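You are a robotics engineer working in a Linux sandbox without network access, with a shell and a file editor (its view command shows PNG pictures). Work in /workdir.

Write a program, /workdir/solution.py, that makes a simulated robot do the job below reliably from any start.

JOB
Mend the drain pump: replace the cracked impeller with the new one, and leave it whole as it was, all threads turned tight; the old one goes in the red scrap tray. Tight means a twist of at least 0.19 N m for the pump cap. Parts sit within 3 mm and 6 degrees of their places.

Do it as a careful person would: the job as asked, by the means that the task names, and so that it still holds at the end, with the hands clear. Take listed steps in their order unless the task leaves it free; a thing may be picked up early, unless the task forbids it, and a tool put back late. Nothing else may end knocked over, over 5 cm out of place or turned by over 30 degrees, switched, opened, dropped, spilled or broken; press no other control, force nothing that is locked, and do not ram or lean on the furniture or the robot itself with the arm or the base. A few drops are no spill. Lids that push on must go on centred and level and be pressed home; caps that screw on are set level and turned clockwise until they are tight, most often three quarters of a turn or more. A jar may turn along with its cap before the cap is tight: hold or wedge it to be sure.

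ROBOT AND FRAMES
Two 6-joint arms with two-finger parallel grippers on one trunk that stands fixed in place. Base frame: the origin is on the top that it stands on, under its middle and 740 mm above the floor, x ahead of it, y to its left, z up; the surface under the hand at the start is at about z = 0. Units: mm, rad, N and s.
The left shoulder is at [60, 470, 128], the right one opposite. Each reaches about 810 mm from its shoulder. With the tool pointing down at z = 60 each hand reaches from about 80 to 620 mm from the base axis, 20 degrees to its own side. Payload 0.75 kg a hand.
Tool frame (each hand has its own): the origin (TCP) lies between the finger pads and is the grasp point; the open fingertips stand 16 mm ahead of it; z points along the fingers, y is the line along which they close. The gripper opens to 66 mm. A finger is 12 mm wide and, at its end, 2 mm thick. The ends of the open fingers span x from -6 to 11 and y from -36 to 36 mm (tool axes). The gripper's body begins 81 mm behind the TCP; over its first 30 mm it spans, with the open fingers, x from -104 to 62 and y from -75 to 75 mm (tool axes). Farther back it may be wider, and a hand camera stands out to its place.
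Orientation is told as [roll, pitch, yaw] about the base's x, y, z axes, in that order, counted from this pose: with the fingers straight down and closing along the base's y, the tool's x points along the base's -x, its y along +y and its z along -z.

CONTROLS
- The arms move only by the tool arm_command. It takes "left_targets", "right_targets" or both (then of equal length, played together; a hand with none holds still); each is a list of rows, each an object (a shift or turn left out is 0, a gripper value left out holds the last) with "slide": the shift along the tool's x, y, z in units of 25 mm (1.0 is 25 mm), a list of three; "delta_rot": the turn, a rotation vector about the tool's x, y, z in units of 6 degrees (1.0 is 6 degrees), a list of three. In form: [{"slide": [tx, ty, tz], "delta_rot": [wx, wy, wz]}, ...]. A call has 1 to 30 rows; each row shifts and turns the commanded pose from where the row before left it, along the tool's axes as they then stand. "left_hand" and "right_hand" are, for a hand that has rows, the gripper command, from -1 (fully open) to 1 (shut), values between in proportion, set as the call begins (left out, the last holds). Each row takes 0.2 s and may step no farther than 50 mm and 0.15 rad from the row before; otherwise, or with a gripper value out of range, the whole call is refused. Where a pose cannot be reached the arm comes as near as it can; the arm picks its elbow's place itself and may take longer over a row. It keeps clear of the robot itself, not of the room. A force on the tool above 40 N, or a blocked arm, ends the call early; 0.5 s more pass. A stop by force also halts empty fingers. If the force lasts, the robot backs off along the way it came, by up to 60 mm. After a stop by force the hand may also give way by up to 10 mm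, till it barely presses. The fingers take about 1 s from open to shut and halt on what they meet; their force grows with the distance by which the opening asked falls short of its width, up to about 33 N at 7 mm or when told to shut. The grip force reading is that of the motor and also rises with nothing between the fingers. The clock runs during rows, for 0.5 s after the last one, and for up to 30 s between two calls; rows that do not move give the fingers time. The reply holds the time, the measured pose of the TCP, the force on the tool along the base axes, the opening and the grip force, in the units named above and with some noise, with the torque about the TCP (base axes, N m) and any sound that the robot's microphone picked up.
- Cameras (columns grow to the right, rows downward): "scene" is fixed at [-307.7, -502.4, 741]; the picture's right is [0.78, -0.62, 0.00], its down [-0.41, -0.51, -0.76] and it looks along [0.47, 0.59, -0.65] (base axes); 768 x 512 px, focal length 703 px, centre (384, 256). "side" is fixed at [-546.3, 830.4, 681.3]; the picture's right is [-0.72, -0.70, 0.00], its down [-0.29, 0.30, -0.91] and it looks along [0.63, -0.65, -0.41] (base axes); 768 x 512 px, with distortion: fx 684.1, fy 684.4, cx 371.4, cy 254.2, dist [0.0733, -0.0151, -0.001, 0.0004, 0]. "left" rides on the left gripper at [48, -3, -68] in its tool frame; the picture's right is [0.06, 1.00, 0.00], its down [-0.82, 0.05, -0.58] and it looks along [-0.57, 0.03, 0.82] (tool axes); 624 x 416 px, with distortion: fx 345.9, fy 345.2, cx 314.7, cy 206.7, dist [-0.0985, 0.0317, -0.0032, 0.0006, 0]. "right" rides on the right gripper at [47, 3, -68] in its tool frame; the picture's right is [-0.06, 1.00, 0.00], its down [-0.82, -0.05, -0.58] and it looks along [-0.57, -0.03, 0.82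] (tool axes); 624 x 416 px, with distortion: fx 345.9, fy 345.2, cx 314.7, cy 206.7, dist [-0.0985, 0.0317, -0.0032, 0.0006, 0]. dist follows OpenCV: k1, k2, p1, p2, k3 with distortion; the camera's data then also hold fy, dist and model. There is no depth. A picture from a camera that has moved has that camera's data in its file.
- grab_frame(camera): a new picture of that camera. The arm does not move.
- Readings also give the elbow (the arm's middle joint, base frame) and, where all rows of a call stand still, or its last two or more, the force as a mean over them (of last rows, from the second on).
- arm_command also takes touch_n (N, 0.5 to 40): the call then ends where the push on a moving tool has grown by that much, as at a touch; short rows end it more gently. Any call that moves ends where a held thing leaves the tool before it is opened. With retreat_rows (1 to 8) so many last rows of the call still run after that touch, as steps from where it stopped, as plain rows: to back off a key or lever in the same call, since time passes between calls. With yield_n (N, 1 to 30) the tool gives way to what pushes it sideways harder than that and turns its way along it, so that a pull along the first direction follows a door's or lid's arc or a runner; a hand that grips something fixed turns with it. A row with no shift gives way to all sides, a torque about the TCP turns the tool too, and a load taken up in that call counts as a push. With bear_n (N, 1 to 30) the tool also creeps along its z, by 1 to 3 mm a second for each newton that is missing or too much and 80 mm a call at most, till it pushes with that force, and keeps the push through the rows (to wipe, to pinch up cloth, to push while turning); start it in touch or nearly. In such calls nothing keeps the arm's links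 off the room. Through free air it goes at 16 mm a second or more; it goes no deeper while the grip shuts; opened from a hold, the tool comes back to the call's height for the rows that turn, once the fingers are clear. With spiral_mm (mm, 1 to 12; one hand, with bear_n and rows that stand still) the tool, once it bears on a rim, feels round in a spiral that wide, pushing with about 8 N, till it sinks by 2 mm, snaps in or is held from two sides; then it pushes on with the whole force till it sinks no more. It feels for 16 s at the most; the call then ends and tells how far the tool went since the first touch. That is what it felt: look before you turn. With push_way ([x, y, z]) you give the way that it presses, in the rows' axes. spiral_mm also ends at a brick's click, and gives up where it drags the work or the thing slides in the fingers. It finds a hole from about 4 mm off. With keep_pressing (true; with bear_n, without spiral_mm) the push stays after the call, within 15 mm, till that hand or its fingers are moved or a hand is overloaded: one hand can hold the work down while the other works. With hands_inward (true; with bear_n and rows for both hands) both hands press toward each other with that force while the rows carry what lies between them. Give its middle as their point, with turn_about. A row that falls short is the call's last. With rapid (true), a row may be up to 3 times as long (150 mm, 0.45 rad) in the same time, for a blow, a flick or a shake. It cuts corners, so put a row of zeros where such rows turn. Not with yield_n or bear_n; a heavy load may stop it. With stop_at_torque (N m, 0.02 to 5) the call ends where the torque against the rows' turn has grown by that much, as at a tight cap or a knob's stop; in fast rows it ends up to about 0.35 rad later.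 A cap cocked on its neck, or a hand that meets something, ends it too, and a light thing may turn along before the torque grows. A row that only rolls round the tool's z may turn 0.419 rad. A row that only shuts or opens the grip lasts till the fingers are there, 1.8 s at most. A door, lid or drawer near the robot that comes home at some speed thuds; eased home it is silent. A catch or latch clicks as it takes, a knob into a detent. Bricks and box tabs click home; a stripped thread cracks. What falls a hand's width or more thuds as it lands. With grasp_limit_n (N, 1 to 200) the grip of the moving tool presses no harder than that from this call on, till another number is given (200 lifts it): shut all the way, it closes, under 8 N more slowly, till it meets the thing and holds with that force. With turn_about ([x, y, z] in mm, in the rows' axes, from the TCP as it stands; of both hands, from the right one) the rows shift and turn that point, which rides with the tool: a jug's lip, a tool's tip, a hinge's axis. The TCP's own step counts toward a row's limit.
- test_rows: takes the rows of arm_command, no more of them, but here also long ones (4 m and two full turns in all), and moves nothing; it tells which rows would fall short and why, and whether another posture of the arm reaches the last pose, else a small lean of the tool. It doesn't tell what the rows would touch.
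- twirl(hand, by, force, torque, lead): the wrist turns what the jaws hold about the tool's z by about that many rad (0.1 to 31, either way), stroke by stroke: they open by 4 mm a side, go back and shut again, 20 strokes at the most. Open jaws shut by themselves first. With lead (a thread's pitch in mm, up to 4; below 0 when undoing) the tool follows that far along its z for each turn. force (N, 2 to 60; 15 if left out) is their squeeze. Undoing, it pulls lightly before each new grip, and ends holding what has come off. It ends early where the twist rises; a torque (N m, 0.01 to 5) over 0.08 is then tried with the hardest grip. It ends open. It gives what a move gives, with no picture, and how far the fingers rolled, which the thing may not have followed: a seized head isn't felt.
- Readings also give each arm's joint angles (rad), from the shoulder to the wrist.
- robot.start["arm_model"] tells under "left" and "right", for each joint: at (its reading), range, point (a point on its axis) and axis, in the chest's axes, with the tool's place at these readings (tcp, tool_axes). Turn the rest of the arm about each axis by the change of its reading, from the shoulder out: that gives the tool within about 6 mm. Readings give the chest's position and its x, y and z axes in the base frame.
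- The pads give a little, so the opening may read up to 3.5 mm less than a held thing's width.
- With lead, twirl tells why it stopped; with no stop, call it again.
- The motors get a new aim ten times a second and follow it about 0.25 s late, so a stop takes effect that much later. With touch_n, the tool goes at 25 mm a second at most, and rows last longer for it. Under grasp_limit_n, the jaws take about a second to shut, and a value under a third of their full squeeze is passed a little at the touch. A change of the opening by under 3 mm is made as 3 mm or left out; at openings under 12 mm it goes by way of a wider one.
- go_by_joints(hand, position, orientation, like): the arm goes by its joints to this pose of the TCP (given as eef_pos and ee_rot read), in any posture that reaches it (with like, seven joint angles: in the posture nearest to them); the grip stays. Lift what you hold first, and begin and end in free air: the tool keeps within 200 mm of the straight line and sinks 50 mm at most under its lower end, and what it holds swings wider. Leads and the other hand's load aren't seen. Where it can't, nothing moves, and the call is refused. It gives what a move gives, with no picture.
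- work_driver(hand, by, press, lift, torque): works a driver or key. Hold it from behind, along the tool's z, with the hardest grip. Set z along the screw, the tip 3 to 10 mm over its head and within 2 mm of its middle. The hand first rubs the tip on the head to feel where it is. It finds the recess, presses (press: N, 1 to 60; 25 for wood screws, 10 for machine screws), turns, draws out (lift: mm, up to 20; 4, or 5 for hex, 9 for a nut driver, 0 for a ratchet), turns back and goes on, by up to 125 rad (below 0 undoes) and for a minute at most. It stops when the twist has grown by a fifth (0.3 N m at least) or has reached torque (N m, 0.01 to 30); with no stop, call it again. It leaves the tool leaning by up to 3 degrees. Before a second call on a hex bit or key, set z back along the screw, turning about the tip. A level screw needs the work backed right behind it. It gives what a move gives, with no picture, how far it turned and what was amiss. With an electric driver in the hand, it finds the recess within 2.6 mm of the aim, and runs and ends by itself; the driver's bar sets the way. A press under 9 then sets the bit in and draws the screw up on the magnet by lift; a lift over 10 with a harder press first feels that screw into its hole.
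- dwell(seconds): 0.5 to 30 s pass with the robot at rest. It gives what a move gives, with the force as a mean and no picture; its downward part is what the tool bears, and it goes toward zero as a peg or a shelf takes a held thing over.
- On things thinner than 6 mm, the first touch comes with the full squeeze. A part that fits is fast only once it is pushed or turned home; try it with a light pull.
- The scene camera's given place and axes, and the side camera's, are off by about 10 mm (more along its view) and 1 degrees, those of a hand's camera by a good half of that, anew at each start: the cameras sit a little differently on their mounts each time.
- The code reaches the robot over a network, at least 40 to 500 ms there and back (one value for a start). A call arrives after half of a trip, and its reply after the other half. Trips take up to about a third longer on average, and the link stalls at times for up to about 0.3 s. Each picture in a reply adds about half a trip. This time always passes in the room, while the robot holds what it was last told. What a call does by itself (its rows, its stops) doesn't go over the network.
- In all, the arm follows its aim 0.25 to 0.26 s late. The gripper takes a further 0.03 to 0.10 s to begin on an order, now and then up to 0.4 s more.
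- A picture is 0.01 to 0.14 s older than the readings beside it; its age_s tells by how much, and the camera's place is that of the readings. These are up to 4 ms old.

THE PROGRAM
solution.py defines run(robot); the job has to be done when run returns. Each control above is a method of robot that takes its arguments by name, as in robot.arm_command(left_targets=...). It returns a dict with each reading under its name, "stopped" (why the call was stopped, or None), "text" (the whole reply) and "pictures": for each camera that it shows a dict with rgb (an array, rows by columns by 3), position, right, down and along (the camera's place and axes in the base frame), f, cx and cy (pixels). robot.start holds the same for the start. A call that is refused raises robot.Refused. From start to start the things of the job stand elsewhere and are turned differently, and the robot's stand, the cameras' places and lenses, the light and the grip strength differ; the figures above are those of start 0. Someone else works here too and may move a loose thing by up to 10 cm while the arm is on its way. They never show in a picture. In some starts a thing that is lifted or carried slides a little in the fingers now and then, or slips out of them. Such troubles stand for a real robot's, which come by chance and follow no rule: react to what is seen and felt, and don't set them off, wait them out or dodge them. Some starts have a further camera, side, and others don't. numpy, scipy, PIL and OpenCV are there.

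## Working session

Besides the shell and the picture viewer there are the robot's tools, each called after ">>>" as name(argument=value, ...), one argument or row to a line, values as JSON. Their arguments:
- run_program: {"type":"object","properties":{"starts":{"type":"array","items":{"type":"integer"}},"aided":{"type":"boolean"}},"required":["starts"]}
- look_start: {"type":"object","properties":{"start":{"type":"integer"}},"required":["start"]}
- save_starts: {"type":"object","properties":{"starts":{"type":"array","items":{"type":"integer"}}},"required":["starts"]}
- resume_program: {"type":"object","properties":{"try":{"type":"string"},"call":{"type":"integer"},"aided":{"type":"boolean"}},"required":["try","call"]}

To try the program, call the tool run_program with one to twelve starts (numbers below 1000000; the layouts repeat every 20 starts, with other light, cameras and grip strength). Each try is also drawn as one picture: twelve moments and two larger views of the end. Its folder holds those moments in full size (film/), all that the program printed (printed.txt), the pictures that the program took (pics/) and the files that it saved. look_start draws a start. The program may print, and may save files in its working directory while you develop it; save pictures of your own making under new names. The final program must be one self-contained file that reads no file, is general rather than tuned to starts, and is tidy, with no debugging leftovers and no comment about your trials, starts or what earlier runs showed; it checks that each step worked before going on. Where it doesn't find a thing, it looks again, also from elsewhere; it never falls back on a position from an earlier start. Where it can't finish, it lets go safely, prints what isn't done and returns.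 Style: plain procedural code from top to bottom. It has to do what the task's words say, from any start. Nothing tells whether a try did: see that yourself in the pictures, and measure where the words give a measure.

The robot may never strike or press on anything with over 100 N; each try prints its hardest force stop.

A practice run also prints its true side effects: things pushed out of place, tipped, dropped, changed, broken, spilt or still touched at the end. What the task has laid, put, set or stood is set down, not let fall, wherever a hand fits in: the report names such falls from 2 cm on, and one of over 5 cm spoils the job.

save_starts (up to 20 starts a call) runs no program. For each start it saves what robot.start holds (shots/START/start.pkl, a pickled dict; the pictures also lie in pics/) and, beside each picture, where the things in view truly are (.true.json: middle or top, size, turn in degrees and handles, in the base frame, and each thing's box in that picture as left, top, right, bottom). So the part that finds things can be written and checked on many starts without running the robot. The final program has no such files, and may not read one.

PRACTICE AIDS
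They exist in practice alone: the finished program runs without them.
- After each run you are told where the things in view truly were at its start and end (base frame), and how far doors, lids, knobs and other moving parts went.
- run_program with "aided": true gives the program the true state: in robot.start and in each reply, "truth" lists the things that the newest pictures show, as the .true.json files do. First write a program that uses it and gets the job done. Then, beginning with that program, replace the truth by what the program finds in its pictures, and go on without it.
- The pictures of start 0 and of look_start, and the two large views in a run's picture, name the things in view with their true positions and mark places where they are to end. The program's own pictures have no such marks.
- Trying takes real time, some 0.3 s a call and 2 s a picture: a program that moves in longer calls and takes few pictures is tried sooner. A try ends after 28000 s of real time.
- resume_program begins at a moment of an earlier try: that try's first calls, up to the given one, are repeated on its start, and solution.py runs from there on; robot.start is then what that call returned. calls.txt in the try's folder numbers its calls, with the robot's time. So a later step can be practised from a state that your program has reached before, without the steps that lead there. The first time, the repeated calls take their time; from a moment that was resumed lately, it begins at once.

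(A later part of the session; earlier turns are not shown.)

```bash
cd /workdir; sed -n 1,460p solution.py
```

```text
"""Mends the drain pump: cap off, strainer out, impeller swapped, strainer and cap back on.

Lengths are in mm and angles in rad. Poses are 4 x 4 matrices. The origin of a
thing lies in the middle of its underside.
"""
import cv2
import numpy as np
from scipy.ndimage import gaussian_filter, map_coordinates
from scipy.spatial.transform import Rotation

HANDS = ("left", "right")
MOVING_JOINTS = [0, 1, 3, 4, 5, 6]
JOINT_FRICTION = np.array([0.002, 0.011, 0.003, 0.0015, 0.0025, 0.004])
JOINT_OFFSET_DOUBT = np.radians([0.6, 0.6, 0.6, 2.5, 2.5, 4.0])
FINGERS_DOWN = np.diag([-1.0, 1.0, -1.0])
JAW_SPAN = 66.0
# A finger's straight edges at no opening, in the tool's frame: start, end, outward normal, points to trace.
FINGER_EDGES = [((8.75, -0.1, 16.0), (-1.06, -0.1, 16.07), (0, 0, 1), 10),
                ((-1.06, -0.1, 16.07), (-22.1, 5.72, -42.0), (-1, 0, 0), 40),
                ((8.75, 2.03, 16.0), (16.42, 18.41, -22.0), (1, 0, 0), 40)]
REACH = 547.0
# Nearer to its shoulder than this, a hand swings its elbow out behind; the right arm has a wall there.
NEAREST = {"left": 170.0, "right": 320.0}
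WRIST_RANGE = np.radians(161)
TRAVEL_HEIGHT = 165.0

# Half sides of the pump's plate and of a tray.
PLATE = (80.0, 65.0)
TRAY = (105.0, 90.0)
TRAY_FLOOR = 4.0
THREAD_PITCH = 3.0
THREAD_LENGTH = np.radians(900)
STROKE = 2 * WRIST_RANGE - np.pi
TIGHTENING_TORQUE = 0.3

# face: height of the disc; seat: height in the pump; entry: height at which it meets the pump on its way in;
# grip: place of the TCP on the part; jaws: opening on the way to it; period: turn after which it looks the same;
# share: how much of its disc shows its colour at the least.
IMPELLER = {"radius": 24.0, "face": 3.0, "seat": 60.0, "entry": 73.0,
            "grip": (2.0, 0.0, 33.0), "jaws": 26.0, "period": np.pi / 2, "share": 0.4}
PARTS = {
    "cap": {"colour": "black", "radius": 42.0, "face": 15.0, "seat": 98.0, "entry": 108.0,
            "grip": (0.0, 0.0, 36.5), "jaws": 36.0, "period": 2 * np.pi, "share": 0.55},
    "strainer": {"colour": "teal", "radius": 35.0, "face": 2.0, "seat": 88.0, "entry": 108.0,
                 "grip": (2.0, 0.0, 23.5), "jaws": 30.0, "period": np.pi / 6, "share": 0.3},
    "cracked impeller": {"colour": "brown", **IMPELLER},
    "new impeller": {"colour": "white", **IMPELLER},
}

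STATE = {}  # the robot, its last reading and how far the job is
ARMS = {}  # each arm's model, its calibration and what it holds
WOOD = {}  # the colour of the top in each camera
PLACES = {}  # where the pump, the trays and the parts outside the pump were last seen or laid


class Trouble(Exception):
    """A step did not work out."""


# ---------------------------------------------------------------- geometry

def frame(rotation=np.eye(3), position=(0, 0, 0)):
    result = np.eye(4)
    result[:3, :3] = rotation
    result[:3, 3] = position
    return result


def turn(vector):
    return cv2.Rodrigues(np.asarray(vector, float))[0]


def turn_vector(rotation):
    return Rotation.from_matrix(rotation).as_rotvec()


def level(position, yaw=0.0):
    return frame(turn([0, 0, yaw]), position)


def upright_tool(position, yaw):
    return frame(turn([0, 0, yaw]) @ FINGERS_DOWN, position)


def yaw_of(pose):
    return np.arctan2(-pose[0, 1], pose[1, 1])


def leans(pose):
    return pose[2, 2] < np.cos(np.radians(6))


def carry_over(pose, points):
    return np.asarray(points, float) @ pose[:3, :3].T + pose[:3, 3]


def seen_from(origin, pose):
    return np.linalg.solve(origin, pose)


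def gap_between(start, end):
    """Shift and turn, in base axes, that lead from one pose to another."""
    return np.r_[end[:3, 3] - start[:3, 3], turn_vector(end[:3, :3] @ start[:3, :3].T)]


def own_gap(start, end):
    """Shift and turn, in the first pose's own axes, that lead from one pose to another."""
    return gap_between(np.eye(4), seen_from(start, end))


def nudged(pose, change):
    return pose @ frame(turn(change[3:]), change[:3])


def raised(pose, height):
    return frame(pose[:3, :3], pose[:3, 3] + [0, 0, height])


def heading(yaw):
    return np.array([np.cos(yaw), np.sin(yaw), 0.0])


def wrapped(angle, period=2 * np.pi):
    return (angle + period / 2) % period - period / 2


def nearest_rotation(matrix):
    u, _, v = np.linalg.svd(matrix)
    return u @ v


# ---------------------------------------------------------------- arms

def set_up_arm(hand, start):
    model = start["arm_model"][hand]
    chest = frame(nearest_rotation(np.array(start["chest axes"]).T), start["chest position"])
    axes = np.array(model["axis"])[MOVING_JOINTS] @ chest[:3, :3].T
    ARMS[hand] = {
        "at": np.array(model["at"])[MOVING_JOINTS],
        "points": carry_over(chest, np.array(model["point"])[MOVING_JOINTS]),
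        "axes": axes / np.linalg.norm(axes, axis=1)[:, None],
        "tool": chest @ frame(nearest_rotation(np.array(model["tool_axes"]).T), model["tcp"]),
        "mount": seen_from(read_pose(hand), given_pose(start["pictures"][hand])),
        "offset": np.zeros(6),
        "way": np.zeros(6),
        "holds": None,
        "calibrated": False,
    }


def kinematics(hand, joints):
    """Tool pose and its Jacobian for these joint angles."""
    arm = ARMS[hand]
    chain, axes, points = np.eye(4), [], []
    for axis, point, angle in zip(arm["axes"], arm["points"], joints - arm["at"]):
        axes.append(chain[:3, :3] @ axis)
        points.append(carry_over(chain, point))
        rotation = turn(axis * angle)
        chain = chain @ frame(rotation, point - rotation @ point)
    pose = chain @ arm["tool"]
    return pose, np.vstack([np.cross(axes, pose[:3, 3] - np.array(points)).T, np.transpose(axes)])


def joints_for(hand, pose, near):
    """Joint angles next to `near` that give this pose, or None."""
    joints = np.array(near, float)
    for _ in range(40):
        reached, jacobian = kinematics(hand, joints)
        step = np.linalg.solve(jacobian, gap_between(reached, pose))
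        size = np.abs(step).max()
        joints += step * min(1.0, 0.4 / max(size, 1e-9))
        if size < 1e-5:
            return joints
    return None


def read_pose(hand):
    reading = STATE["reading"]
    rotation = Rotation.from_euler("xyz", reading[hand + "_ee_rot"]).as_matrix()
    return frame(rotation @ FINGERS_DOWN, reading[hand + "_eef_pos"])


def motor_angles(hand):
    """Joint angles of the motors, resolved as finely as the pose reading allows."""
    coarse = np.array(STATE["reading"][hand + "_joint angles"])[MOVING_JOINTS]
    fine = joints_for(hand, read_pose(hand), coarse)
    return coarse if fine is None else fine


def tool_pose(hand):
    """Where the tool truly is, by the readings and the calibrated joint offsets."""
    return kinematics(hand, motor_angles(hand) + ARMS[hand]["offset"])[0]


def shoulder(hand):
    return ARMS[hand]["points"][1] * [1, 1, 0]


def distance(hand, points):
    return np.linalg.norm(points[..., :2] - shoulder(hand)[:2], axis=-1)


def azimuth(hand, point):
    x, y = point[:2] - shoulder(hand)[:2]
    return np.arctan2(y, x)


def within_reach(hand, point, nearest, farthest):
    """The point, shifted along the arm's direction till its distance lies between these two."""
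    reach = distance(hand, point)
    return point + (np.clip(reach, nearest, farthest) - reach) * heading(azimuth(hand, point))


def handy_yaw(hand, point, yaw, period=2 * np.pi, roll=0.0):
    """Of the yaws that differ by whole periods, the one nearest to the arm's direction plus `roll`."""
    middle = azimuth(hand, point) + roll
    return middle + wrapped(yaw - middle, period)


def line_to(hand, goal, step):
    """Motor angles along the line from the tool to the goal, rolling the way that the wrist allows."""
    offset = ARMS[hand]["offset"]
    path = [motor_angles(hand) + offset]
    start = kinematics(hand, path[0])[0]
    roll = handy_yaw(hand, goal[:3, 3], yaw_of(goal)) - handy_yaw(hand, start[:3, 3], yaw_of(start))
    tilt = turn_vector(start[:3, :3].T @ turn([0, 0, -roll]) @ goal[:3, :3])
    shift = goal[:3, 3] - start[:3, 3]
    nearest = min(NEAREST[hand], distance(hand, start[:3, 3]), distance(hand, goal[:3, 3]))
    count = int(max(np.linalg.norm(shift) / step, (abs(roll) + np.linalg.norm(tilt)) / 0.11)) + 1
    for share in np.arange(1, count + 1) / count:
        rotation = turn([0, 0, roll * share]) @ start[:3, :3] @ turn(tilt * share)
        point = within_reach(hand, start[:3, 3] + shift * share, nearest, np.inf)
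        path.append(joints_for(hand, frame(rotation, point), path[-1]))
        if path[-1] is None:
            raise Trouble("a pose is out of the %s arm's reach" % hand)
    return np.array(path) - offset


def play(hand, rows, **options):
    """Plays rows and tells why they were stopped, if they were."""
    for first in range(0, len(rows), 30):
        STATE["reading"] = STATE["robot"].arm_command(**{hand + "_targets": rows[first:first + 30]}, **options)
        if STATE["reading"]["stopped"]:
            ARMS[hand]["way"] = np.zeros(6)
            break
    return STATE["reading"]["stopped"]


def follow(hand, path, **options):
    """Runs along motor angles, leading each joint by its friction in the way that it turns."""
    arm = ARMS[hand]
    passed, rows = path[0], []
    aim = kinematics(hand, passed + arm["way"] * JOINT_FRICTION)[0]
    for joints in path[1:]:
        turning = np.abs(joints - passed) > 0.2 * JOINT_FRICTION
        arm["way"] = np.where(turning, np.sign(joints - passed), arm["way"])
        passed = np.where(turning, joints, passed)
        before, aim = aim, kinematics(hand, joints + arm["way"] * JOINT_FRICTION)[0]
        step = own_gap(before, aim)
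        rows.append({"slide": (step[:3] / 25).tolist(), "delta_rot": (step[3:] / np.radians(6)).tolist()})
    return play(hand, rows + [{}], **options)


def move(hand, goal, step=25.0, within=None):
    """Straight move of the tool; with `within`, corrected till the tool is that near sideways."""
    aim = goal
    for _ in range(7):
        stopped = follow(hand, line_to(hand, aim, step))
        if stopped:
            raise Trouble("the %s arm was stopped: %s" % (hand, stopped))
        gap = own_gap(tool_pose(hand), goal)
        if within is None or np.linalg.norm(gap * [1, 1, 0.3, 35, 35, 20]) < within:
            return
        aim = nudged(tool_pose(hand), 0.8 * gap)
    if np.linalg.norm(gap[:3]) > 6 + within:
        raise Trouble("the %s arm does not get to its goal" % hand)


def overhead(hand, pose):
    """The upright pose above this one at which the tool clears the pump, drawn in if it is out of reach."""
    point = within_reach(hand, pose[:3, 3] * [1, 1, 0], 0, REACH + 5)
    spare = np.clip(REACH - distance(hand, point), 0, 10)
    return upright_tool(point + [0, 0, TRAVEL_HEIGHT + 2 * spare], yaw_of(pose))


def lift(hand):
    """Draws the tool up till it clears the pump."""
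    goal = overhead(hand, tool_pose(hand))
    for _ in range(4):
        if tool_pose(hand)[2, 3] < (goal[2, 3] + TRAVEL_HEIGHT) / 2 - 2:
            move(hand, goal, step=10)


def travel(hand, goal, within=None):
    """Moves to a goal by way of a height that clears the pump."""
    if np.linalg.norm(goal[:2, 3] - tool_pose(hand)[:2, 3]) > 40:
        lift(hand)
        if goal[2, 3] < overhead(hand, goal)[2, 3] - 8:
            move(hand, overhead(hand, goal), step=30)
    move(hand, goal, step=30, within=within)


def park(hand):
    """Draws the hand back to its own side."""
    way = 0.1 * azimuth(hand, np.array([300.0, 0.0]))
    place = shoulder(hand) + max(NEAREST[hand], 230) * heading(way) + [0, 0, 250]
    if np.linalg.norm(tool_pose(hand)[:3, 3] - place) > 30:
        travel(hand, upright_tool(place, 5 * way))


def opening(hand):
    return STATE["reading"][hand + "_opening"]


def upward_force(hand):
    return STATE["reading"][hand + "_wrist_force"][2]


def set_jaws(hand, width):
    play(hand, [{}], **{hand + "_hand": 1 - 2 * width / JAW_SPAN})


def press(hand, force):
    """Lets the tool creep down till it bears on something with this force."""
    stopped = play(hand, [{}] * 8, bear_n=force)
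    if stopped:
        raise Trouble("the %s arm was stopped: %s" % (hand, stopped))


# ---------------------------------------------------------------- pictures

def lens(picture):
    matrix = np.array([[picture["f"], 0, picture["cx"]],
                       [0, picture.get("fy", picture["f"]), picture["cy"]], [0, 0, 1]], float)
    return matrix, np.array(picture.get("dist", np.zeros(5)), float)


def given_pose(picture):
    axes = np.transpose([picture["right"], picture["down"], picture["along"]])
    return frame(nearest_rotation(axes), picture["position"])


def project(view, points):
    """Pixels of points given in the camera's frame; those out of its field land far outside."""
    matrix, (k1, k2, p1, p2, k3) = view["lens"]
    x, y = np.clip(points[..., :2] / np.maximum(points[..., 2:], 1e-3), -1.5, 1.5).T
    r2 = x * x + y * y
    bend = 1 + r2 * (k1 + r2 * (k2 + r2 * k3))
    bent = np.array([x * bend + 2 * p1 * x * y + p2 * (r2 + 2 * x * x),
                     y * bend + p1 * (r2 + 2 * y * y) + 2 * p2 * x * y]).T
    return bent * np.diag(matrix)[:2] + matrix[:2, 2] - 0.5


def sample(layer, pixels):
    return map_coordinates(layer, [pixels[..., 1], pixels[..., 0]], order=1, mode="nearest")


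def in_picture(view, pixels):
    height, width = view["light"].shape
    return np.all((pixels > 2) & (pixels < [width - 3, height - 3]), axis=-1)


def colour_layers(camera, rgb):
    """Contrast layers and colour masks, with colours and brightness taken relative to the wooden top."""
    rgb = gaussian_filter(rgb.astype(np.float32), (0.6, 0.6, 0)) + 1
    red, green, blue = np.log(rgb[::4, ::4].reshape(-1, 3)).T
    wooden = (green > 4.4) & (red - blue > 0.2) & (green - blue > 0.12) & (abs(red - green - 0.15) < 0.25)
    if wooden.mean() > 0.12 or camera not in WOOD:
        WOOD[camera] = np.exp(np.median(np.array([red, green, blue])[:, wooden], axis=1))
    red, green, blue = np.moveaxis(rgb / WOOD[camera] * [1.0, 0.87, 0.68], 2, 0).astype(np.float32)
    light = (red + green + blue) / 2.55
    g, b = (green - red) / (0.85 * light + 0.03), (blue - red) / (0.85 * light + 0.03)
    masks = {"wood": (abs(b + 0.37) < 0.16) & (abs(g + 0.15) < 0.12) & (light > 0.4),
             "navy": (b > 0.17) & (g > 0.07) & (g < 0.68 * b),
             "teal": (b > 0.25) & (g > 0.7 * b),
             "green": (g > 0.15) & (b < 0.2) & (g > b + 0.1),
             "red": g < -0.5,
             "brown": (b < -0.46) & (abs(g + 0.32) < 0.11) & (light < 0.8),
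             "white": (abs(g) < 0.12) & (abs(b) < 0.21) & (light > 0.5),
             "black": (abs(g) < 0.16) & (b < 0.25) & (light < 0.48)}
    view = {name: mask.astype(np.float32) for name, mask in masks.items()}
    shade = np.sqrt(light + 0.1)
    view.update(light=light, dark=-light, cool=(blue - red) / shade, warm=(red - blue) / shade,
                pale=-(np.abs(blue - red) + np.abs(green - red)) / shade / 1.4)
    return view


def view_of(camera, picture):
    view = colour_layers(camera, picture["rgb"])
    view.update(lens=lens(picture), pose=given_pose(picture), clear=np.ones_like(view["light"]))
    if camera in HANDS:
        view["pose"] = tool_pose(camera) @ ARMS[camera]["mount"]
        view["clear"] = clear_of_fingers(view, ARMS[camera]["mount"], opening(camera))
    return view


def look(camera):
    return view_of(camera, STATE["robot"].grab_frame(camera=camera)["pictures"][camera])


def layer_at(view, layer, points):
    """A layer's values at points of the room, and which of these are in view."""
    pixels = project(view, carry_over(np.linalg.inv(view["pose"]), points))
    shown = in_picture(view, pixels) & (sample(view["clear"], pixels) > 0.5)
    return sample(view[layer], pixels) * shown, shown


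# ---------------------------------------------------------------- outlines

def ring(radius, low, high, layer, count=60, outward=1):
    """Outline of a disc between two heights; `layer` falls off across it, outward or inward."""
    angles = np.arange(count) * 2 * np.pi / count
    normals = np.c_[np.cos(angles), np.sin(angles), np.zeros(count)]
    return {"points": radius * normals + [0, 0, high], "normals": outward * normals, "depth": high - low,
            "tangents": np.cross([0, 0, 1], normals), "layer": layer}


def border(x_range, y_range, low, high, layer, spacing=5.0, corner=4.0):
    """Outline of a slab between two heights, without its corners."""
    points, normals = [], []
    for x in np.arange(x_range[0] + corner, x_range[1] - corner + 0.1, spacing):
        points += [(x, y_range[0], high), (x, y_range[1], high)]
        normals += [(0, -1, 0), (0, 1, 0)]
    for y in np.arange(y_range[0] + corner, y_range[1] - corner + 0.1, spacing):
        points += [(x_range[0], y, high), (x_range[1], y, high)]
        normals += [(-1, 0, 0), (1, 0, 0)]
    return {"points": np.array(points, float), "normals": np.array(normals, float), "depth": high - low,
            "tangents": np.cross([0, 0, 1], normals), "layer": layer}


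def behind_cylinder(eye, points, x, radius, low, high):
    """Which points an upright cylinder that stands on the x axis hides from the eye."""
    way, points = eye - points, points - [x, 0, 0]
    rise = np.where(np.abs(way[:, 2]) < 1e-6, 1e-6, way[:, 2])
    first, last = np.sort(np.clip((np.array([[low], [high]]) - points[:, 2]) / rise, 0, 1), axis=0)
    nearest = -np.sum(points[:, :2] * way[:, :2], axis=1) / np.sum(way[:, :2] ** 2, axis=1)
    passing = points[:, :2] + np.clip(nearest, first, last)[:, None] * way[:, :2]
    return (last > first + 1e-3) & (np.linalg.norm(passing, axis=1) < radius)


def trace(view, pose, outline, bodies, reach):
    """Looks for an outline within `reach` pixels of where a pose in the camera's frame puts it."""
    eye = np.linalg.inv(pose)[:3, 3]
    points = outline["points"].copy()
    points[np.sum((eye - points) * outline["normals"], axis=1) > 0, 2] -= outline["depth"]
    pixels = project(view, carry_over(pose, points))
    along = project(view, carry_over(pose, points + 0.1 * outline["tangents"])) - pixels
    across = along[:, ::-1] * [1, -1] / (np.linalg.norm(along, axis=1)[:, None] + 1e-9)
    outside = project(view, carry_over(pose, points + 0.1 * outline["normals"])) - pixels
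    across *= np.sign(np.sum(outside * across, axis=1))[:, None]
    shown = in_picture(view, pixels) & (sample(view["clear"], pixels) > 0.5)
    for body in bodies:
        shown &= ~behind_cylinder(eye, points, *body)
    points, pixels, across = points[shown], pixels[shown], across[shown]

    steps = np.arange(-reach - 1.5, reach + 1.6, 0.25)
    line = pixels[:, None] + steps[None, :, None] * across[:, None]
    aside = 1.2 * across[:, None, ::-1] * [1, -1]
    profile = sum(sample(view[outline["layer"]], line + k * aside) for k in (-1, 0, 1)) / 3
    drop = profile[:, :-12] - profile[:, 12:]
```

```bash
cd /workdir; sed -n 460,900p solution.py
```

```text
    drop = profile[:, :-12] - profile[:, 12:]
    best = np.argmax(drop * (1 - 0.3 * (steps[6:-6] / reach) ** 2), axis=1)
    window = np.take_along_axis(profile, best[:, None] + np.arange(13), axis=1)
    height = window[:, 0] - window[:, -1]
    inside = (window - window[:, -1:]).sum(axis=1) / np.maximum(height, 1e-6)
    offset = steps[best] + 0.25 * (inside - 0.5)
    found = (height > 0.08) & (np.abs(offset) < reach)
    edge = pixels + offset[:, None] * across
    return points[found], edge[found], across[found], len(points)


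def fit_shape(view, guess, shape, doubt, reaches=(8, 4, 2.5, 2)):
    """Fits a shape's outlines to a picture, from a guess in the camera's frame that is off by about `doubt`.

    Gives the pose, what the picture alone tells of it (an information matrix in the
    shape's axes) and, for each outline, how many points were matched and how many are in view.
    """
    change, prior = np.zeros(6), np.diag(1 / np.square(doubt))
    for reach in reaches:
        traces = [trace(view, nudged(guess, change), o, shape["bodies"], reach) for o in shape["outlines"]]
        points, edges, across = (np.concatenate([t[k] for t in traces]) for k in range(3))

        def misses(at):
            return np.sum((project(view, carry_over(nudged(guess, at), points)) - edges) * across, axis=1)

        for _ in range(5):
            miss = misses(change)
            slope = np.transpose([misses(change + 1e-4 * e) - miss for e in np.eye(6)]) / 1e-4
            scale = max(0.35, reach / 5)
            weighted = slope.T / (1 + (miss / scale) ** 2) / (4 * scale) ** 2
            change -= np.linalg.solve(weighted @ slope + prior, weighted @ miss + prior @ change)
    close = np.split(np.abs(misses(change)) < 0.9, np.cumsum([len(t[0]) for t in traces])[:-1])
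    counts = np.array([(c.sum(), t[3]) for c, t in zip(close, traces)])
    return nudged(guess, change), weighted @ slope, counts


# ---------------------------------------------------------------- hand cameras

def finger_shape(width):
    """The straight edges of both fingers, in the tool's frame."""
    points, normals, tangents = [], [], []
    for side in (-1, 1):
        for start, end, normal, count in FINGER_EDGES:
            start, end = (np.add(p, [0, width / 2, 0]) * [1, side, 1] for p in (start, end))
            points.append(np.linspace(start, end, count + 2)[1:-1])
            normals.append(np.tile(normal, (count, 1)))
            tangents.append(np.tile((end - start) / np.linalg.norm(end - start), (count, 1)))
    outline = {"points": np.vstack(points), "normals": np.vstack(normals), "tangents": np.vstack(tangents),
               "depth": 0, "layer": "dark"}
    return {"outlines": [outline], "bodies": []}


def clear_of_fingers(view, mount, width):
    """A mask of the pixels that the fingers leave free."""
    covered = np.zeros(view["light"].shape, np.uint8)
    tip, inner, outer = ([np.add(p, [0, width / 2, 0]) for p in edge[:2]] for edge in FINGER_EDGES)
    for side in (-1, 1):
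        rim = np.vstack([np.linspace(outer[1], outer[0], 8), np.linspace(*tip, 2), np.linspace(*inner, 8)])
        pixels = project(view, carry_over(np.linalg.inv(mount), rim * [1, side, 1]))
        first = pixels[0] + 30 * (pixels[0] - pixels[1])
        last = pixels[-1] + 30 * (pixels[-1] - pixels[-2])
        corner = [first[0], last[1]]
        cv2.fillPoly(covered, [np.vstack([first, pixels, last, corner]).astype(np.int32)], 1)
    return 1 - cv2.dilate(covered, np.ones((9, 9), np.uint8)).astype(np.float32)


def calibrate_mount(hand):
    """Finds the camera's true place on the hand from the open fingers in its picture; tells whether it did."""
    view = look(hand)
    view["clear"][:] = 1
    shifts = [(x, y, z) for x in (0, -6, 6) for y in (0, -6, 6) for z in range(-32, 33, 8)]
    for shift in sorted(shifts, key=np.linalg.norm):
        guess = np.linalg.inv(ARMS[hand]["mount"] @ frame(position=shift))
        fingers, _, counts = fit_shape(view, guess, finger_shape(opening(hand)),
                                       [6, 6, 6, 0.008, 0.008, 0.008], (45, 30, 15, 8, 4, 2, 2))
        if counts[0, 0] > 0.85 * max(counts[0, 1], 100):
            ARMS[hand]["mount"] = np.linalg.inv(fingers)
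            return True
    return False


# ---------------------------------------------------------------- things

def pump_shape():
    """The pump's plate, with the cap if that is home and with the housing's rim if the cap is off."""
    outlines = [border((-PLATE[0], PLATE[0]), (-PLATE[1], PLATE[1]), 6.8, 9.4, "cool")]
    if STATE["cap"] == "home":
        outlines += [ring(41.9, 108.2, 111.8, "dark")]
    if STATE["cap"] == "off":
        outlines += [ring(35.95, 107.6, 107.6, "light", outward=-1), ring(41.4, 107.6, 107.6, "cool")]
    pipes = [(x, 17.0, 60.0, 100.0) for x in (-70, -55, 55, 70)]
    return {"outlines": outlines, "bodies": [(0.0, 40.0, 40.0, 107.0)] + pipes}


def part_shape(name):
    if name == "cap":
        outlines = [ring(41.9, 10.2, 13.8, "dark")]
    elif name == "strainer":
        outlines = [ring(radius, 2.0, 3.0, "cool") for radius in (35.0, 27.7, 20.7)]
    elif name == "new impeller":
        outlines = [ring(24.0, 1.0, 2.4, "light"), ring(24.0, 1.0, 2.4, "pale")]
    else:
        outlines = [ring(24.0, 0.0, 3.0, "dark"), ring(24.0, 0.0, 3.0, "warm")]
    return {"outlines": outlines, "bodies": []}


def footprint(name):
    """Colour, height, half sides and rounding radius of the patch by which a thing is found."""
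    if name in PARTS:
        return PARTS[name]["colour"], PARTS[name]["face"] + 2, (0, 0), PARTS[name]["radius"]
    if name == "pump":
        return "navy", 9.0, PLATE, 0.0
    return name.split()[0], 8.0, TRAY, 0.0


def beyond(name, pose, points):
    """How far points lie outside a thing's footprint; negative inside."""
    _, _, half, radius = footprint(name)
    over = np.abs(carry_over(np.linalg.inv(pose), points)[..., :2]) - half
    return np.linalg.norm(np.maximum(over, 0), axis=-1) + np.minimum(over.max(axis=-1), 0) - radius


def grid(centre, span, cell, height=0.0):
    steps = np.arange(-round(span / cell), round(span / cell) + 1) * cell
    x, y = np.meshgrid(centre[0] + steps, centre[1] + steps, indexing="ij")
    return np.dstack([x, y, np.full_like(x, height)])


def spot(views, name, centre, span, least=0.2):
    """The level pose within `span` of a point at which a thing's patch best fits these views, or None."""
    colour, height, half, radius = footprint(name)
    cell, extent = (2.0 if name in PARTS and span < 200 else 4.0), np.hypot(*half) + radius + 16
    points = grid(centre, span + extent, cell, height)
    own, ground = (np.max([layer_at(view, layer, points)[0] for view in views for layer in layers], axis=0)
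                   for layers in ([colour], ["wood", "green", "red"]))
    near = np.abs(points[..., :2] - centre[:2]).max(axis=-1) <= span
    best, found = least, None
    for yaw in ([0.0] if name in PARTS else np.arange(0, np.pi, np.pi / 45)):
        outside = beyond(name, level([0, 0, 0], yaw), grid((0, 0), extent, cell))
        inner, outer = ((m / m.sum()).astype(np.float32)
                        for m in ((outside < 0) & (outside > -25), (outside > 2) & (outside < 14)))
        score = cv2.filter2D(own, -1, inner) * cv2.filter2D(ground, -1, outer) - cv2.filter2D(own, -1, outer)
        peak = np.unravel_index(np.argmax(score * near), score.shape)
        if score[peak] > best:
            best, found = score[peak], level(points[peak] * [1, 1, 0], yaw)
    return found


def turn_of(view, name, pose):
    """The yaw of a part, within half a period of the pose's, by its lettering, spokes or vanes."""
    if name == "cap":
        marks = np.array([(x, y, 15.5) for x in range(-12, 23) for y in (-23.5, -22.5, -21.5)])
        layer, count, aside = "light", 1, [(0, -3.5, 0)]
    else:
        layer, count, low, high, top = ("cool", 12, 14, 33, 2.5) if name == "strainer" else ("light", 4, 10, 23, 13.5)
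        marks, aside = np.array([(x, 0.0, top) for x in np.arange(low, high)]), [(0, 3, 0), (0, -3, 0)]
    period = PARTS[name]["period"]
    turns, scores = np.arange(-period / 2, period / 2, 0.01), []
    for angle in turns:
        poses = [pose @ level([0, 0, 0], angle + k * period) for k in range(count)]
        points = np.hstack([carry_over(p, marks + np.array([(0, 0, 0)] + aside)[:, None]) for p in poses])
        values, shown = layer_at(view, layer, points)
        ridge = (values[0] - values[1:].mean(axis=0))[shown.all(axis=0)]
        scores.append(ridge.sum() / (len(ridge) + 10))
    return yaw_of(pose) + turns[np.argmax(scores)]


def aim_camera(hand, point, back, height, swing=0.0):
    """Brings the hand to where its camera has a point in view, from the side if it is near, and takes a picture."""
    if abs(swing) < 1 and distance(hand, point) - back < NEAREST[hand] - 20:
        swing += np.pi / 2
    yaw = azimuth(hand, point) + swing
    farthest = REACH - 0.55 * max(height - 150, 0)
    place = within_reach(hand, point * [1, 1, 0] - back * heading(yaw), NEAREST[hand], farthest)
    travel(hand, upright_tool(place + [0, 0, height], yaw))
    return look(hand)


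def survey(name, hands):
    """Looks for a thing all over the table: with the fixed cameras, then with these hands' cameras."""
    middle = np.array([300.0, 0.0, 0.0])
    for camera in STATE["fixed cameras"]:
        found = spot([look(camera)], name, middle, 450)
        if found is not None:
            yield found
    for hand in hands:
        for share, reach in ((0.8, 330), (1.1, 480), (0.3, 330), (1.4, 330), (0.7, 480)):
            point = shoulder(hand) + reach * heading(share * azimuth(hand, middle))
            found = spot([aim_camera(hand, point, 110, 270)], name, point, 300)
            if found is not None:
                yield found


def guesses(name, hands):
    """Places where a thing may be: first where it was last seen."""
    if name in PLACES:
        yield PLACES[name]
    yield from survey(name, hands)


def find_tray(name, hand):
    for guess in guesses(name, [hand]):
        views = [aim_camera(hand, guess[:3, 3], 60, 260, swing) for swing in (-1.5, 1.5)]
        found = spot(views, name, guess[:3, 3], 130)
        if found is not None:
            PLACES[name] = found
            return found
    raise Trouble("the %s was not found" % name)


# ---------------------------------------------------------------- the pump as a landmark

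def weigh_sighting(hand, seen, information, still):
    """Kalman update of the arm's joint offsets and the pump's place from the pump's pose in the hand's camera.

    While the cap is loose only the plate is fitted, which tells too little to mend the offsets by.
    """
    arm, joints = ARMS[hand], motor_angles(hand)
    pump = PLACES["pump"] if still else tool_pose(hand) @ arm["mount"] @ seen
    before = np.r_[arm["offset"], pump[:2, 3], yaw_of(pump)]
    doubt = arm["doubt"].copy()
    doubt[:6, :6] += 0.0003 ** 2 * np.eye(6)
    if not still:
        doubt[6:], doubt[:, 6:] = 0, 0
        doubt[6:, 6:] = np.diag([100.0, 100.0, 1.0]) ** 2

    def miss(state):
        camera = kinematics(hand, joints + state[:6])[0] @ arm["mount"]
        return own_gap(seen, seen_from(camera, level([state[6], state[7], 0], state[8])))

    state = before
    for _ in range(3):
        slope = np.transpose([miss(state + 1e-5 * e) - miss(state) for e in np.eye(9)]) / 1e-5
        noise = np.linalg.inv(information + 1e-6 * np.eye(6)) + 0.0005 ** 2 * slope[:, :6] @ slope[:, :6].T
        spread = slope @ doubt @ slope.T + noise
        surprise = miss(state) + slope @ (before - state)
        gain = doubt @ slope.T @ np.linalg.inv(spread)
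        state = before - gain @ surprise
    if surprise @ np.linalg.solve(spread, surprise) > 40:
        return False
    if STATE["cap"] != "loose":
        arm["offset"], arm["doubt"] = state[:6], doubt - gain @ slope @ doubt
    PLACES["pump"] = level([state[6], state[7], 0], state[8])
    return True


def pump_at(pose, angle=0.0):
    """The plate looks the same after half a turn: of its two poses here, the one nearer to the last."""
    last = yaw_of(PLACES["pump"])
    return level(pose[:3, 3], last + wrapped(yaw_of(pose) + angle - last, np.pi))


def fit_pump(view):
    """The pump's pose in the camera's frame and its information matrix, or None."""
    starts = [PLACES["pump"]]
    found = spot([view], "pump", starts[0][:3, 3], 140, least=0.03)
    if found is not None:
        starts += [pump_at(found), pump_at(found, np.pi / 2)]
    best, result = 0.65, None
    for start in starts:
        seen, information, counts = fit_shape(view, seen_from(view["pose"], start), pump_shape(),
                                              [12, 12, 8, 0.05, 0.05, 0.1], (24, 16, 8, 4, 2.5, 2))
        shares = counts[:2, 0] / np.maximum(counts[:2, 1], 40)
        share = min(shares[0], shares[-1] + 0.2)
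        if share > best:
            best, result = share, (seen, information)
        if best > 0.85:
            break
    return result


def find_pump(hand):
    """Measures the pump's place with the open hand's camera."""
    set_jaws(hand, JAW_SPAN)
    for guess in guesses("pump", [hand]):
        PLACES["pump"] = pump_at(guess)
        for swing in (0.0, 0.0, 0.5, -0.5):
            aimed_at = PLACES["pump"][:3, 3]
            sighting = fit_pump(aim_camera(hand, aimed_at, 60, 190, swing))
            if not (sighting and weigh_sighting(hand, *sighting, still=False)):
                found = spot([aim_camera(hand, aimed_at, 130, 240, swing)], "pump", aimed_at, 140, least=0.1)
                if found is None:
                    break
                PLACES["pump"] = pump_at(found)
            elif np.linalg.norm(PLACES["pump"][:3, 3] - aimed_at) < 20:
                return
    raise Trouble("the pump was not found")


def calibrate_arm(hand):
    """Finds the camera's place on the hand, then the joints' offsets from several views of the pump."""
    set_jaws(hand, JAW_SPAN)
    for swing in (0.6, -0.6, 1.2, 0.0):
        if calibrate_mount(hand):
            break
        place = tool_pose(hand)[:3, 3]
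        move(hand, upright_tool(place, azimuth(hand, place) + swing))
    else:
        raise Trouble("the %s camera does not show its fingers" % hand)
    for _ in range(3):
        ARMS[hand].update(offset=np.zeros(6), doubt=np.diag(np.r_[JOINT_OFFSET_DOUBT, 1, 1, 1] ** 2))
        find_pump(hand)
        for back, height, swing in ((120, 150, 0.7), (120, 150, -0.7), (60, 165, 0.0)):
            sighting = fit_pump(aim_camera(hand, PLACES["pump"][:3, 3], back, height, swing))
            if not (sighting and weigh_sighting(hand, *sighting, still=True)):
                break
        else:
            ARMS[hand]["calibrated"] = True
            return
    raise Trouble("the %s arm's views of the pump do not agree" % hand)


# ---------------------------------------------------------------- parts

def fit_part(view, name, starts, doubt, reaches=(16, 8, 4, 2.5, 2)):
    """A part's pose in the room, from the best of some starting poses that are off by about `doubt`, or None."""
    most, found = 0, None
    for start in starts:
        seen, _, counts = fit_shape(view, seen_from(view["pose"], start), part_shape(name), doubt, reaches)
        if counts[:, 0].max() >= 0.55 * max(counts[0, 1], 20) and counts[:, 0].sum() > most:
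            most, found = counts[:, 0].sum(), view["pose"] @ seen
    return found


def fit_leaning(view, name, guess):
    """The pose of a part that does not lie flat, or None. A part with a round stem leans along its x axis."""
    starts = [nudged(guess, np.r_[0, 0, 5, 0.3 * heading(k * np.pi / 6)]) for k in range(12)]
    pose = fit_part(view, name, starts, [4, 4, 5, 0.15, 0.15, 0.001])
    if pose is None:
        return None
    yaw = turn_of(view, name, pose) if name == "cap" else np.arctan2(pose[1, 2], pose[0, 2])
    return pose @ level([0, 0, 0], yaw - yaw_of(pose))


def fit_resting(view, name, guess, doubt, reaches=(16, 8, 4, 2.5, 2)):
    """The pose of a part that lies flat, or else leans, near a guess that is off by `doubt` in place; or None."""
    pose = fit_part(view, name, [guess], np.r_[doubt, 0.005, 0.005, 0.001], reaches)
    if pose is None:
        pose = fit_leaning(view, name, guess)
    if pose is None or leans(pose):
        return pose
    return level(pose[:3, 3], turn_of(view, name, pose))


def colour_share(view, name, pose):
    """How much of a part's disc at this pose shows the part's colour."""
    points = grid((0, 0), PARTS[name]["radius"], 2.0, PARTS[name]["face"])
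    points = points[beyond(name, np.eye(4), points) < -2]
    values, shown = layer_at(view, PARTS[name]["colour"], carry_over(pose, points))
    return values.sum() / max(shown.sum(), 0.3 * len(points))


def seat_of(name):
    return PLACES["pump"] @ level([0, 0, PARTS[name]["seat"]], STATE["turns"].get(name, 0.0))


def find_in_pump(hand, name):
    """A part's pose if it is in the pump, else None. The cracked impeller is too dark in there to be fitted."""
    if name in PLACES and beyond("pump", PLACES["pump"], PLACES[name][:3, 3]) > 25:
        return None
    find_pump(hand)
    seat = seat_of(name)
    view = aim_camera(hand, seat[:3, 3], 6, 185 if name == "cap" else 150)
    if colour_share(view, name, raised(seat, 3)) < PARTS[name]["share"]:
        return None
    if name == "cracked impeller":
        pose = level(seat[:3, 3], turn_of(view, name, seat))
    else:
        pose = fit_resting(view, name, raised(seat, 3), [1, 1, 5], (12, 6, 3, 2))
    if pose is not None:
        PLACES.pop(name, None)
    return pose


def find_outside(hand, name):
    """Measures the pose of a part that lies on the table or in a tray."""
    set_jaws(hand, JAW_SPAN)
    for guess in guesses(name, [hand]):
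        for swing in (0.0, 0.6):
            guess = spot([aim_camera(hand, guess[:3, 3], 50, 200, swing)], name, guess[:3, 3], 140)
            if guess is None or beyond("pump", PLACES["pump"], guess[:3, 3]) < -20:
                break
            view = aim_camera(hand, guess[:3, 3], 25, PARTS[name]["grip"][2] + 65, swing)
            pose = fit_resting(view, name, raised(guess, TRAY_FLOOR / 2), [5, 5, 3])
            if pose is not None and colour_share(view, name, pose) > PARTS[name]["share"]:
                PLACES[name] = level(pose[:3, 3])
                return pose
    PLACES.pop(name, None)
    raise Trouble("the %s was not found" % name)


def grips(hand):
    return 10.5 < opening(hand) < 17.5


def check_grip(hand):
    if not grips(hand):
        raise Trouble("the %s is not between the fingers" % ARMS[hand]["holds"])


def measure_hold(hand):
    """Measures how the held part sits in the fingers; it may have slid down in them."""
    arm = ARMS[hand]
    name, tool = arm["holds"], tool_pose(hand)
    check_grip(hand)
    starts = [raised(tool @ arm["hold"], -slid) for slid in (0, 4, 8, 12)]
    pose = fit_part(look(hand), name, starts, [3, 3, 3, 0.04, 0.04, 0.001])
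    if pose is None:
        raise Trouble("the %s does not sit right in the fingers" % name)
    arm["hold"] = seen_from(tool, pose)


def find_room(hand, name, hands):
    """A bare spot near the pump that these hands reach, on the table or in the green tray.

    Spots at the edge of their reach, within the other hand's reach or toward the back of the table come last.
    """
    radius, pump = PARTS[name]["radius"], PLACES["pump"][:3, 3]
    points = grid(pump, 450, 10.0).reshape(-1, 3)
    cost = np.linalg.norm(points - pump, axis=1)
    free = (cost > 140) & (points[:, 0] > 100) & (np.linalg.norm(points, axis=1) > 150)
    cost += 10 * np.maximum(points[:, 0] - max(pump[0] - 40, PLACES["green tray"][0, 3] + 20), 0)
    for reacher in HANDS:
        reach = distance(reacher, points)
        if reacher in hands:
            free &= (reach > 190) & (reach < REACH)
            cost += 2 * np.maximum(reach - REACH + 30, 0)
        else:
            cost += 4 * np.maximum(REACH + radius + 60 - reach, 0)
    for other, pose in PLACES.items():
        gap = beyond(other, pose, points)
        free &= (other == name) | ((np.abs(gap) if other == "green tray" else gap) > radius + 18)
    for _ in range(8):
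        if not free.any():
            break
        point = points[free][np.argmin(cost[free])]
        view = aim_camera(hand, point, 50, 200)
        around = grid(point, radius + 10, 3.0)
        around = around[np.linalg.norm(around - point, axis=-1) < radius + 10]
        if max(layer_at(view, ground, around)[0].mean() for ground in ("wood", "green")) > 0.93:
            return point
```

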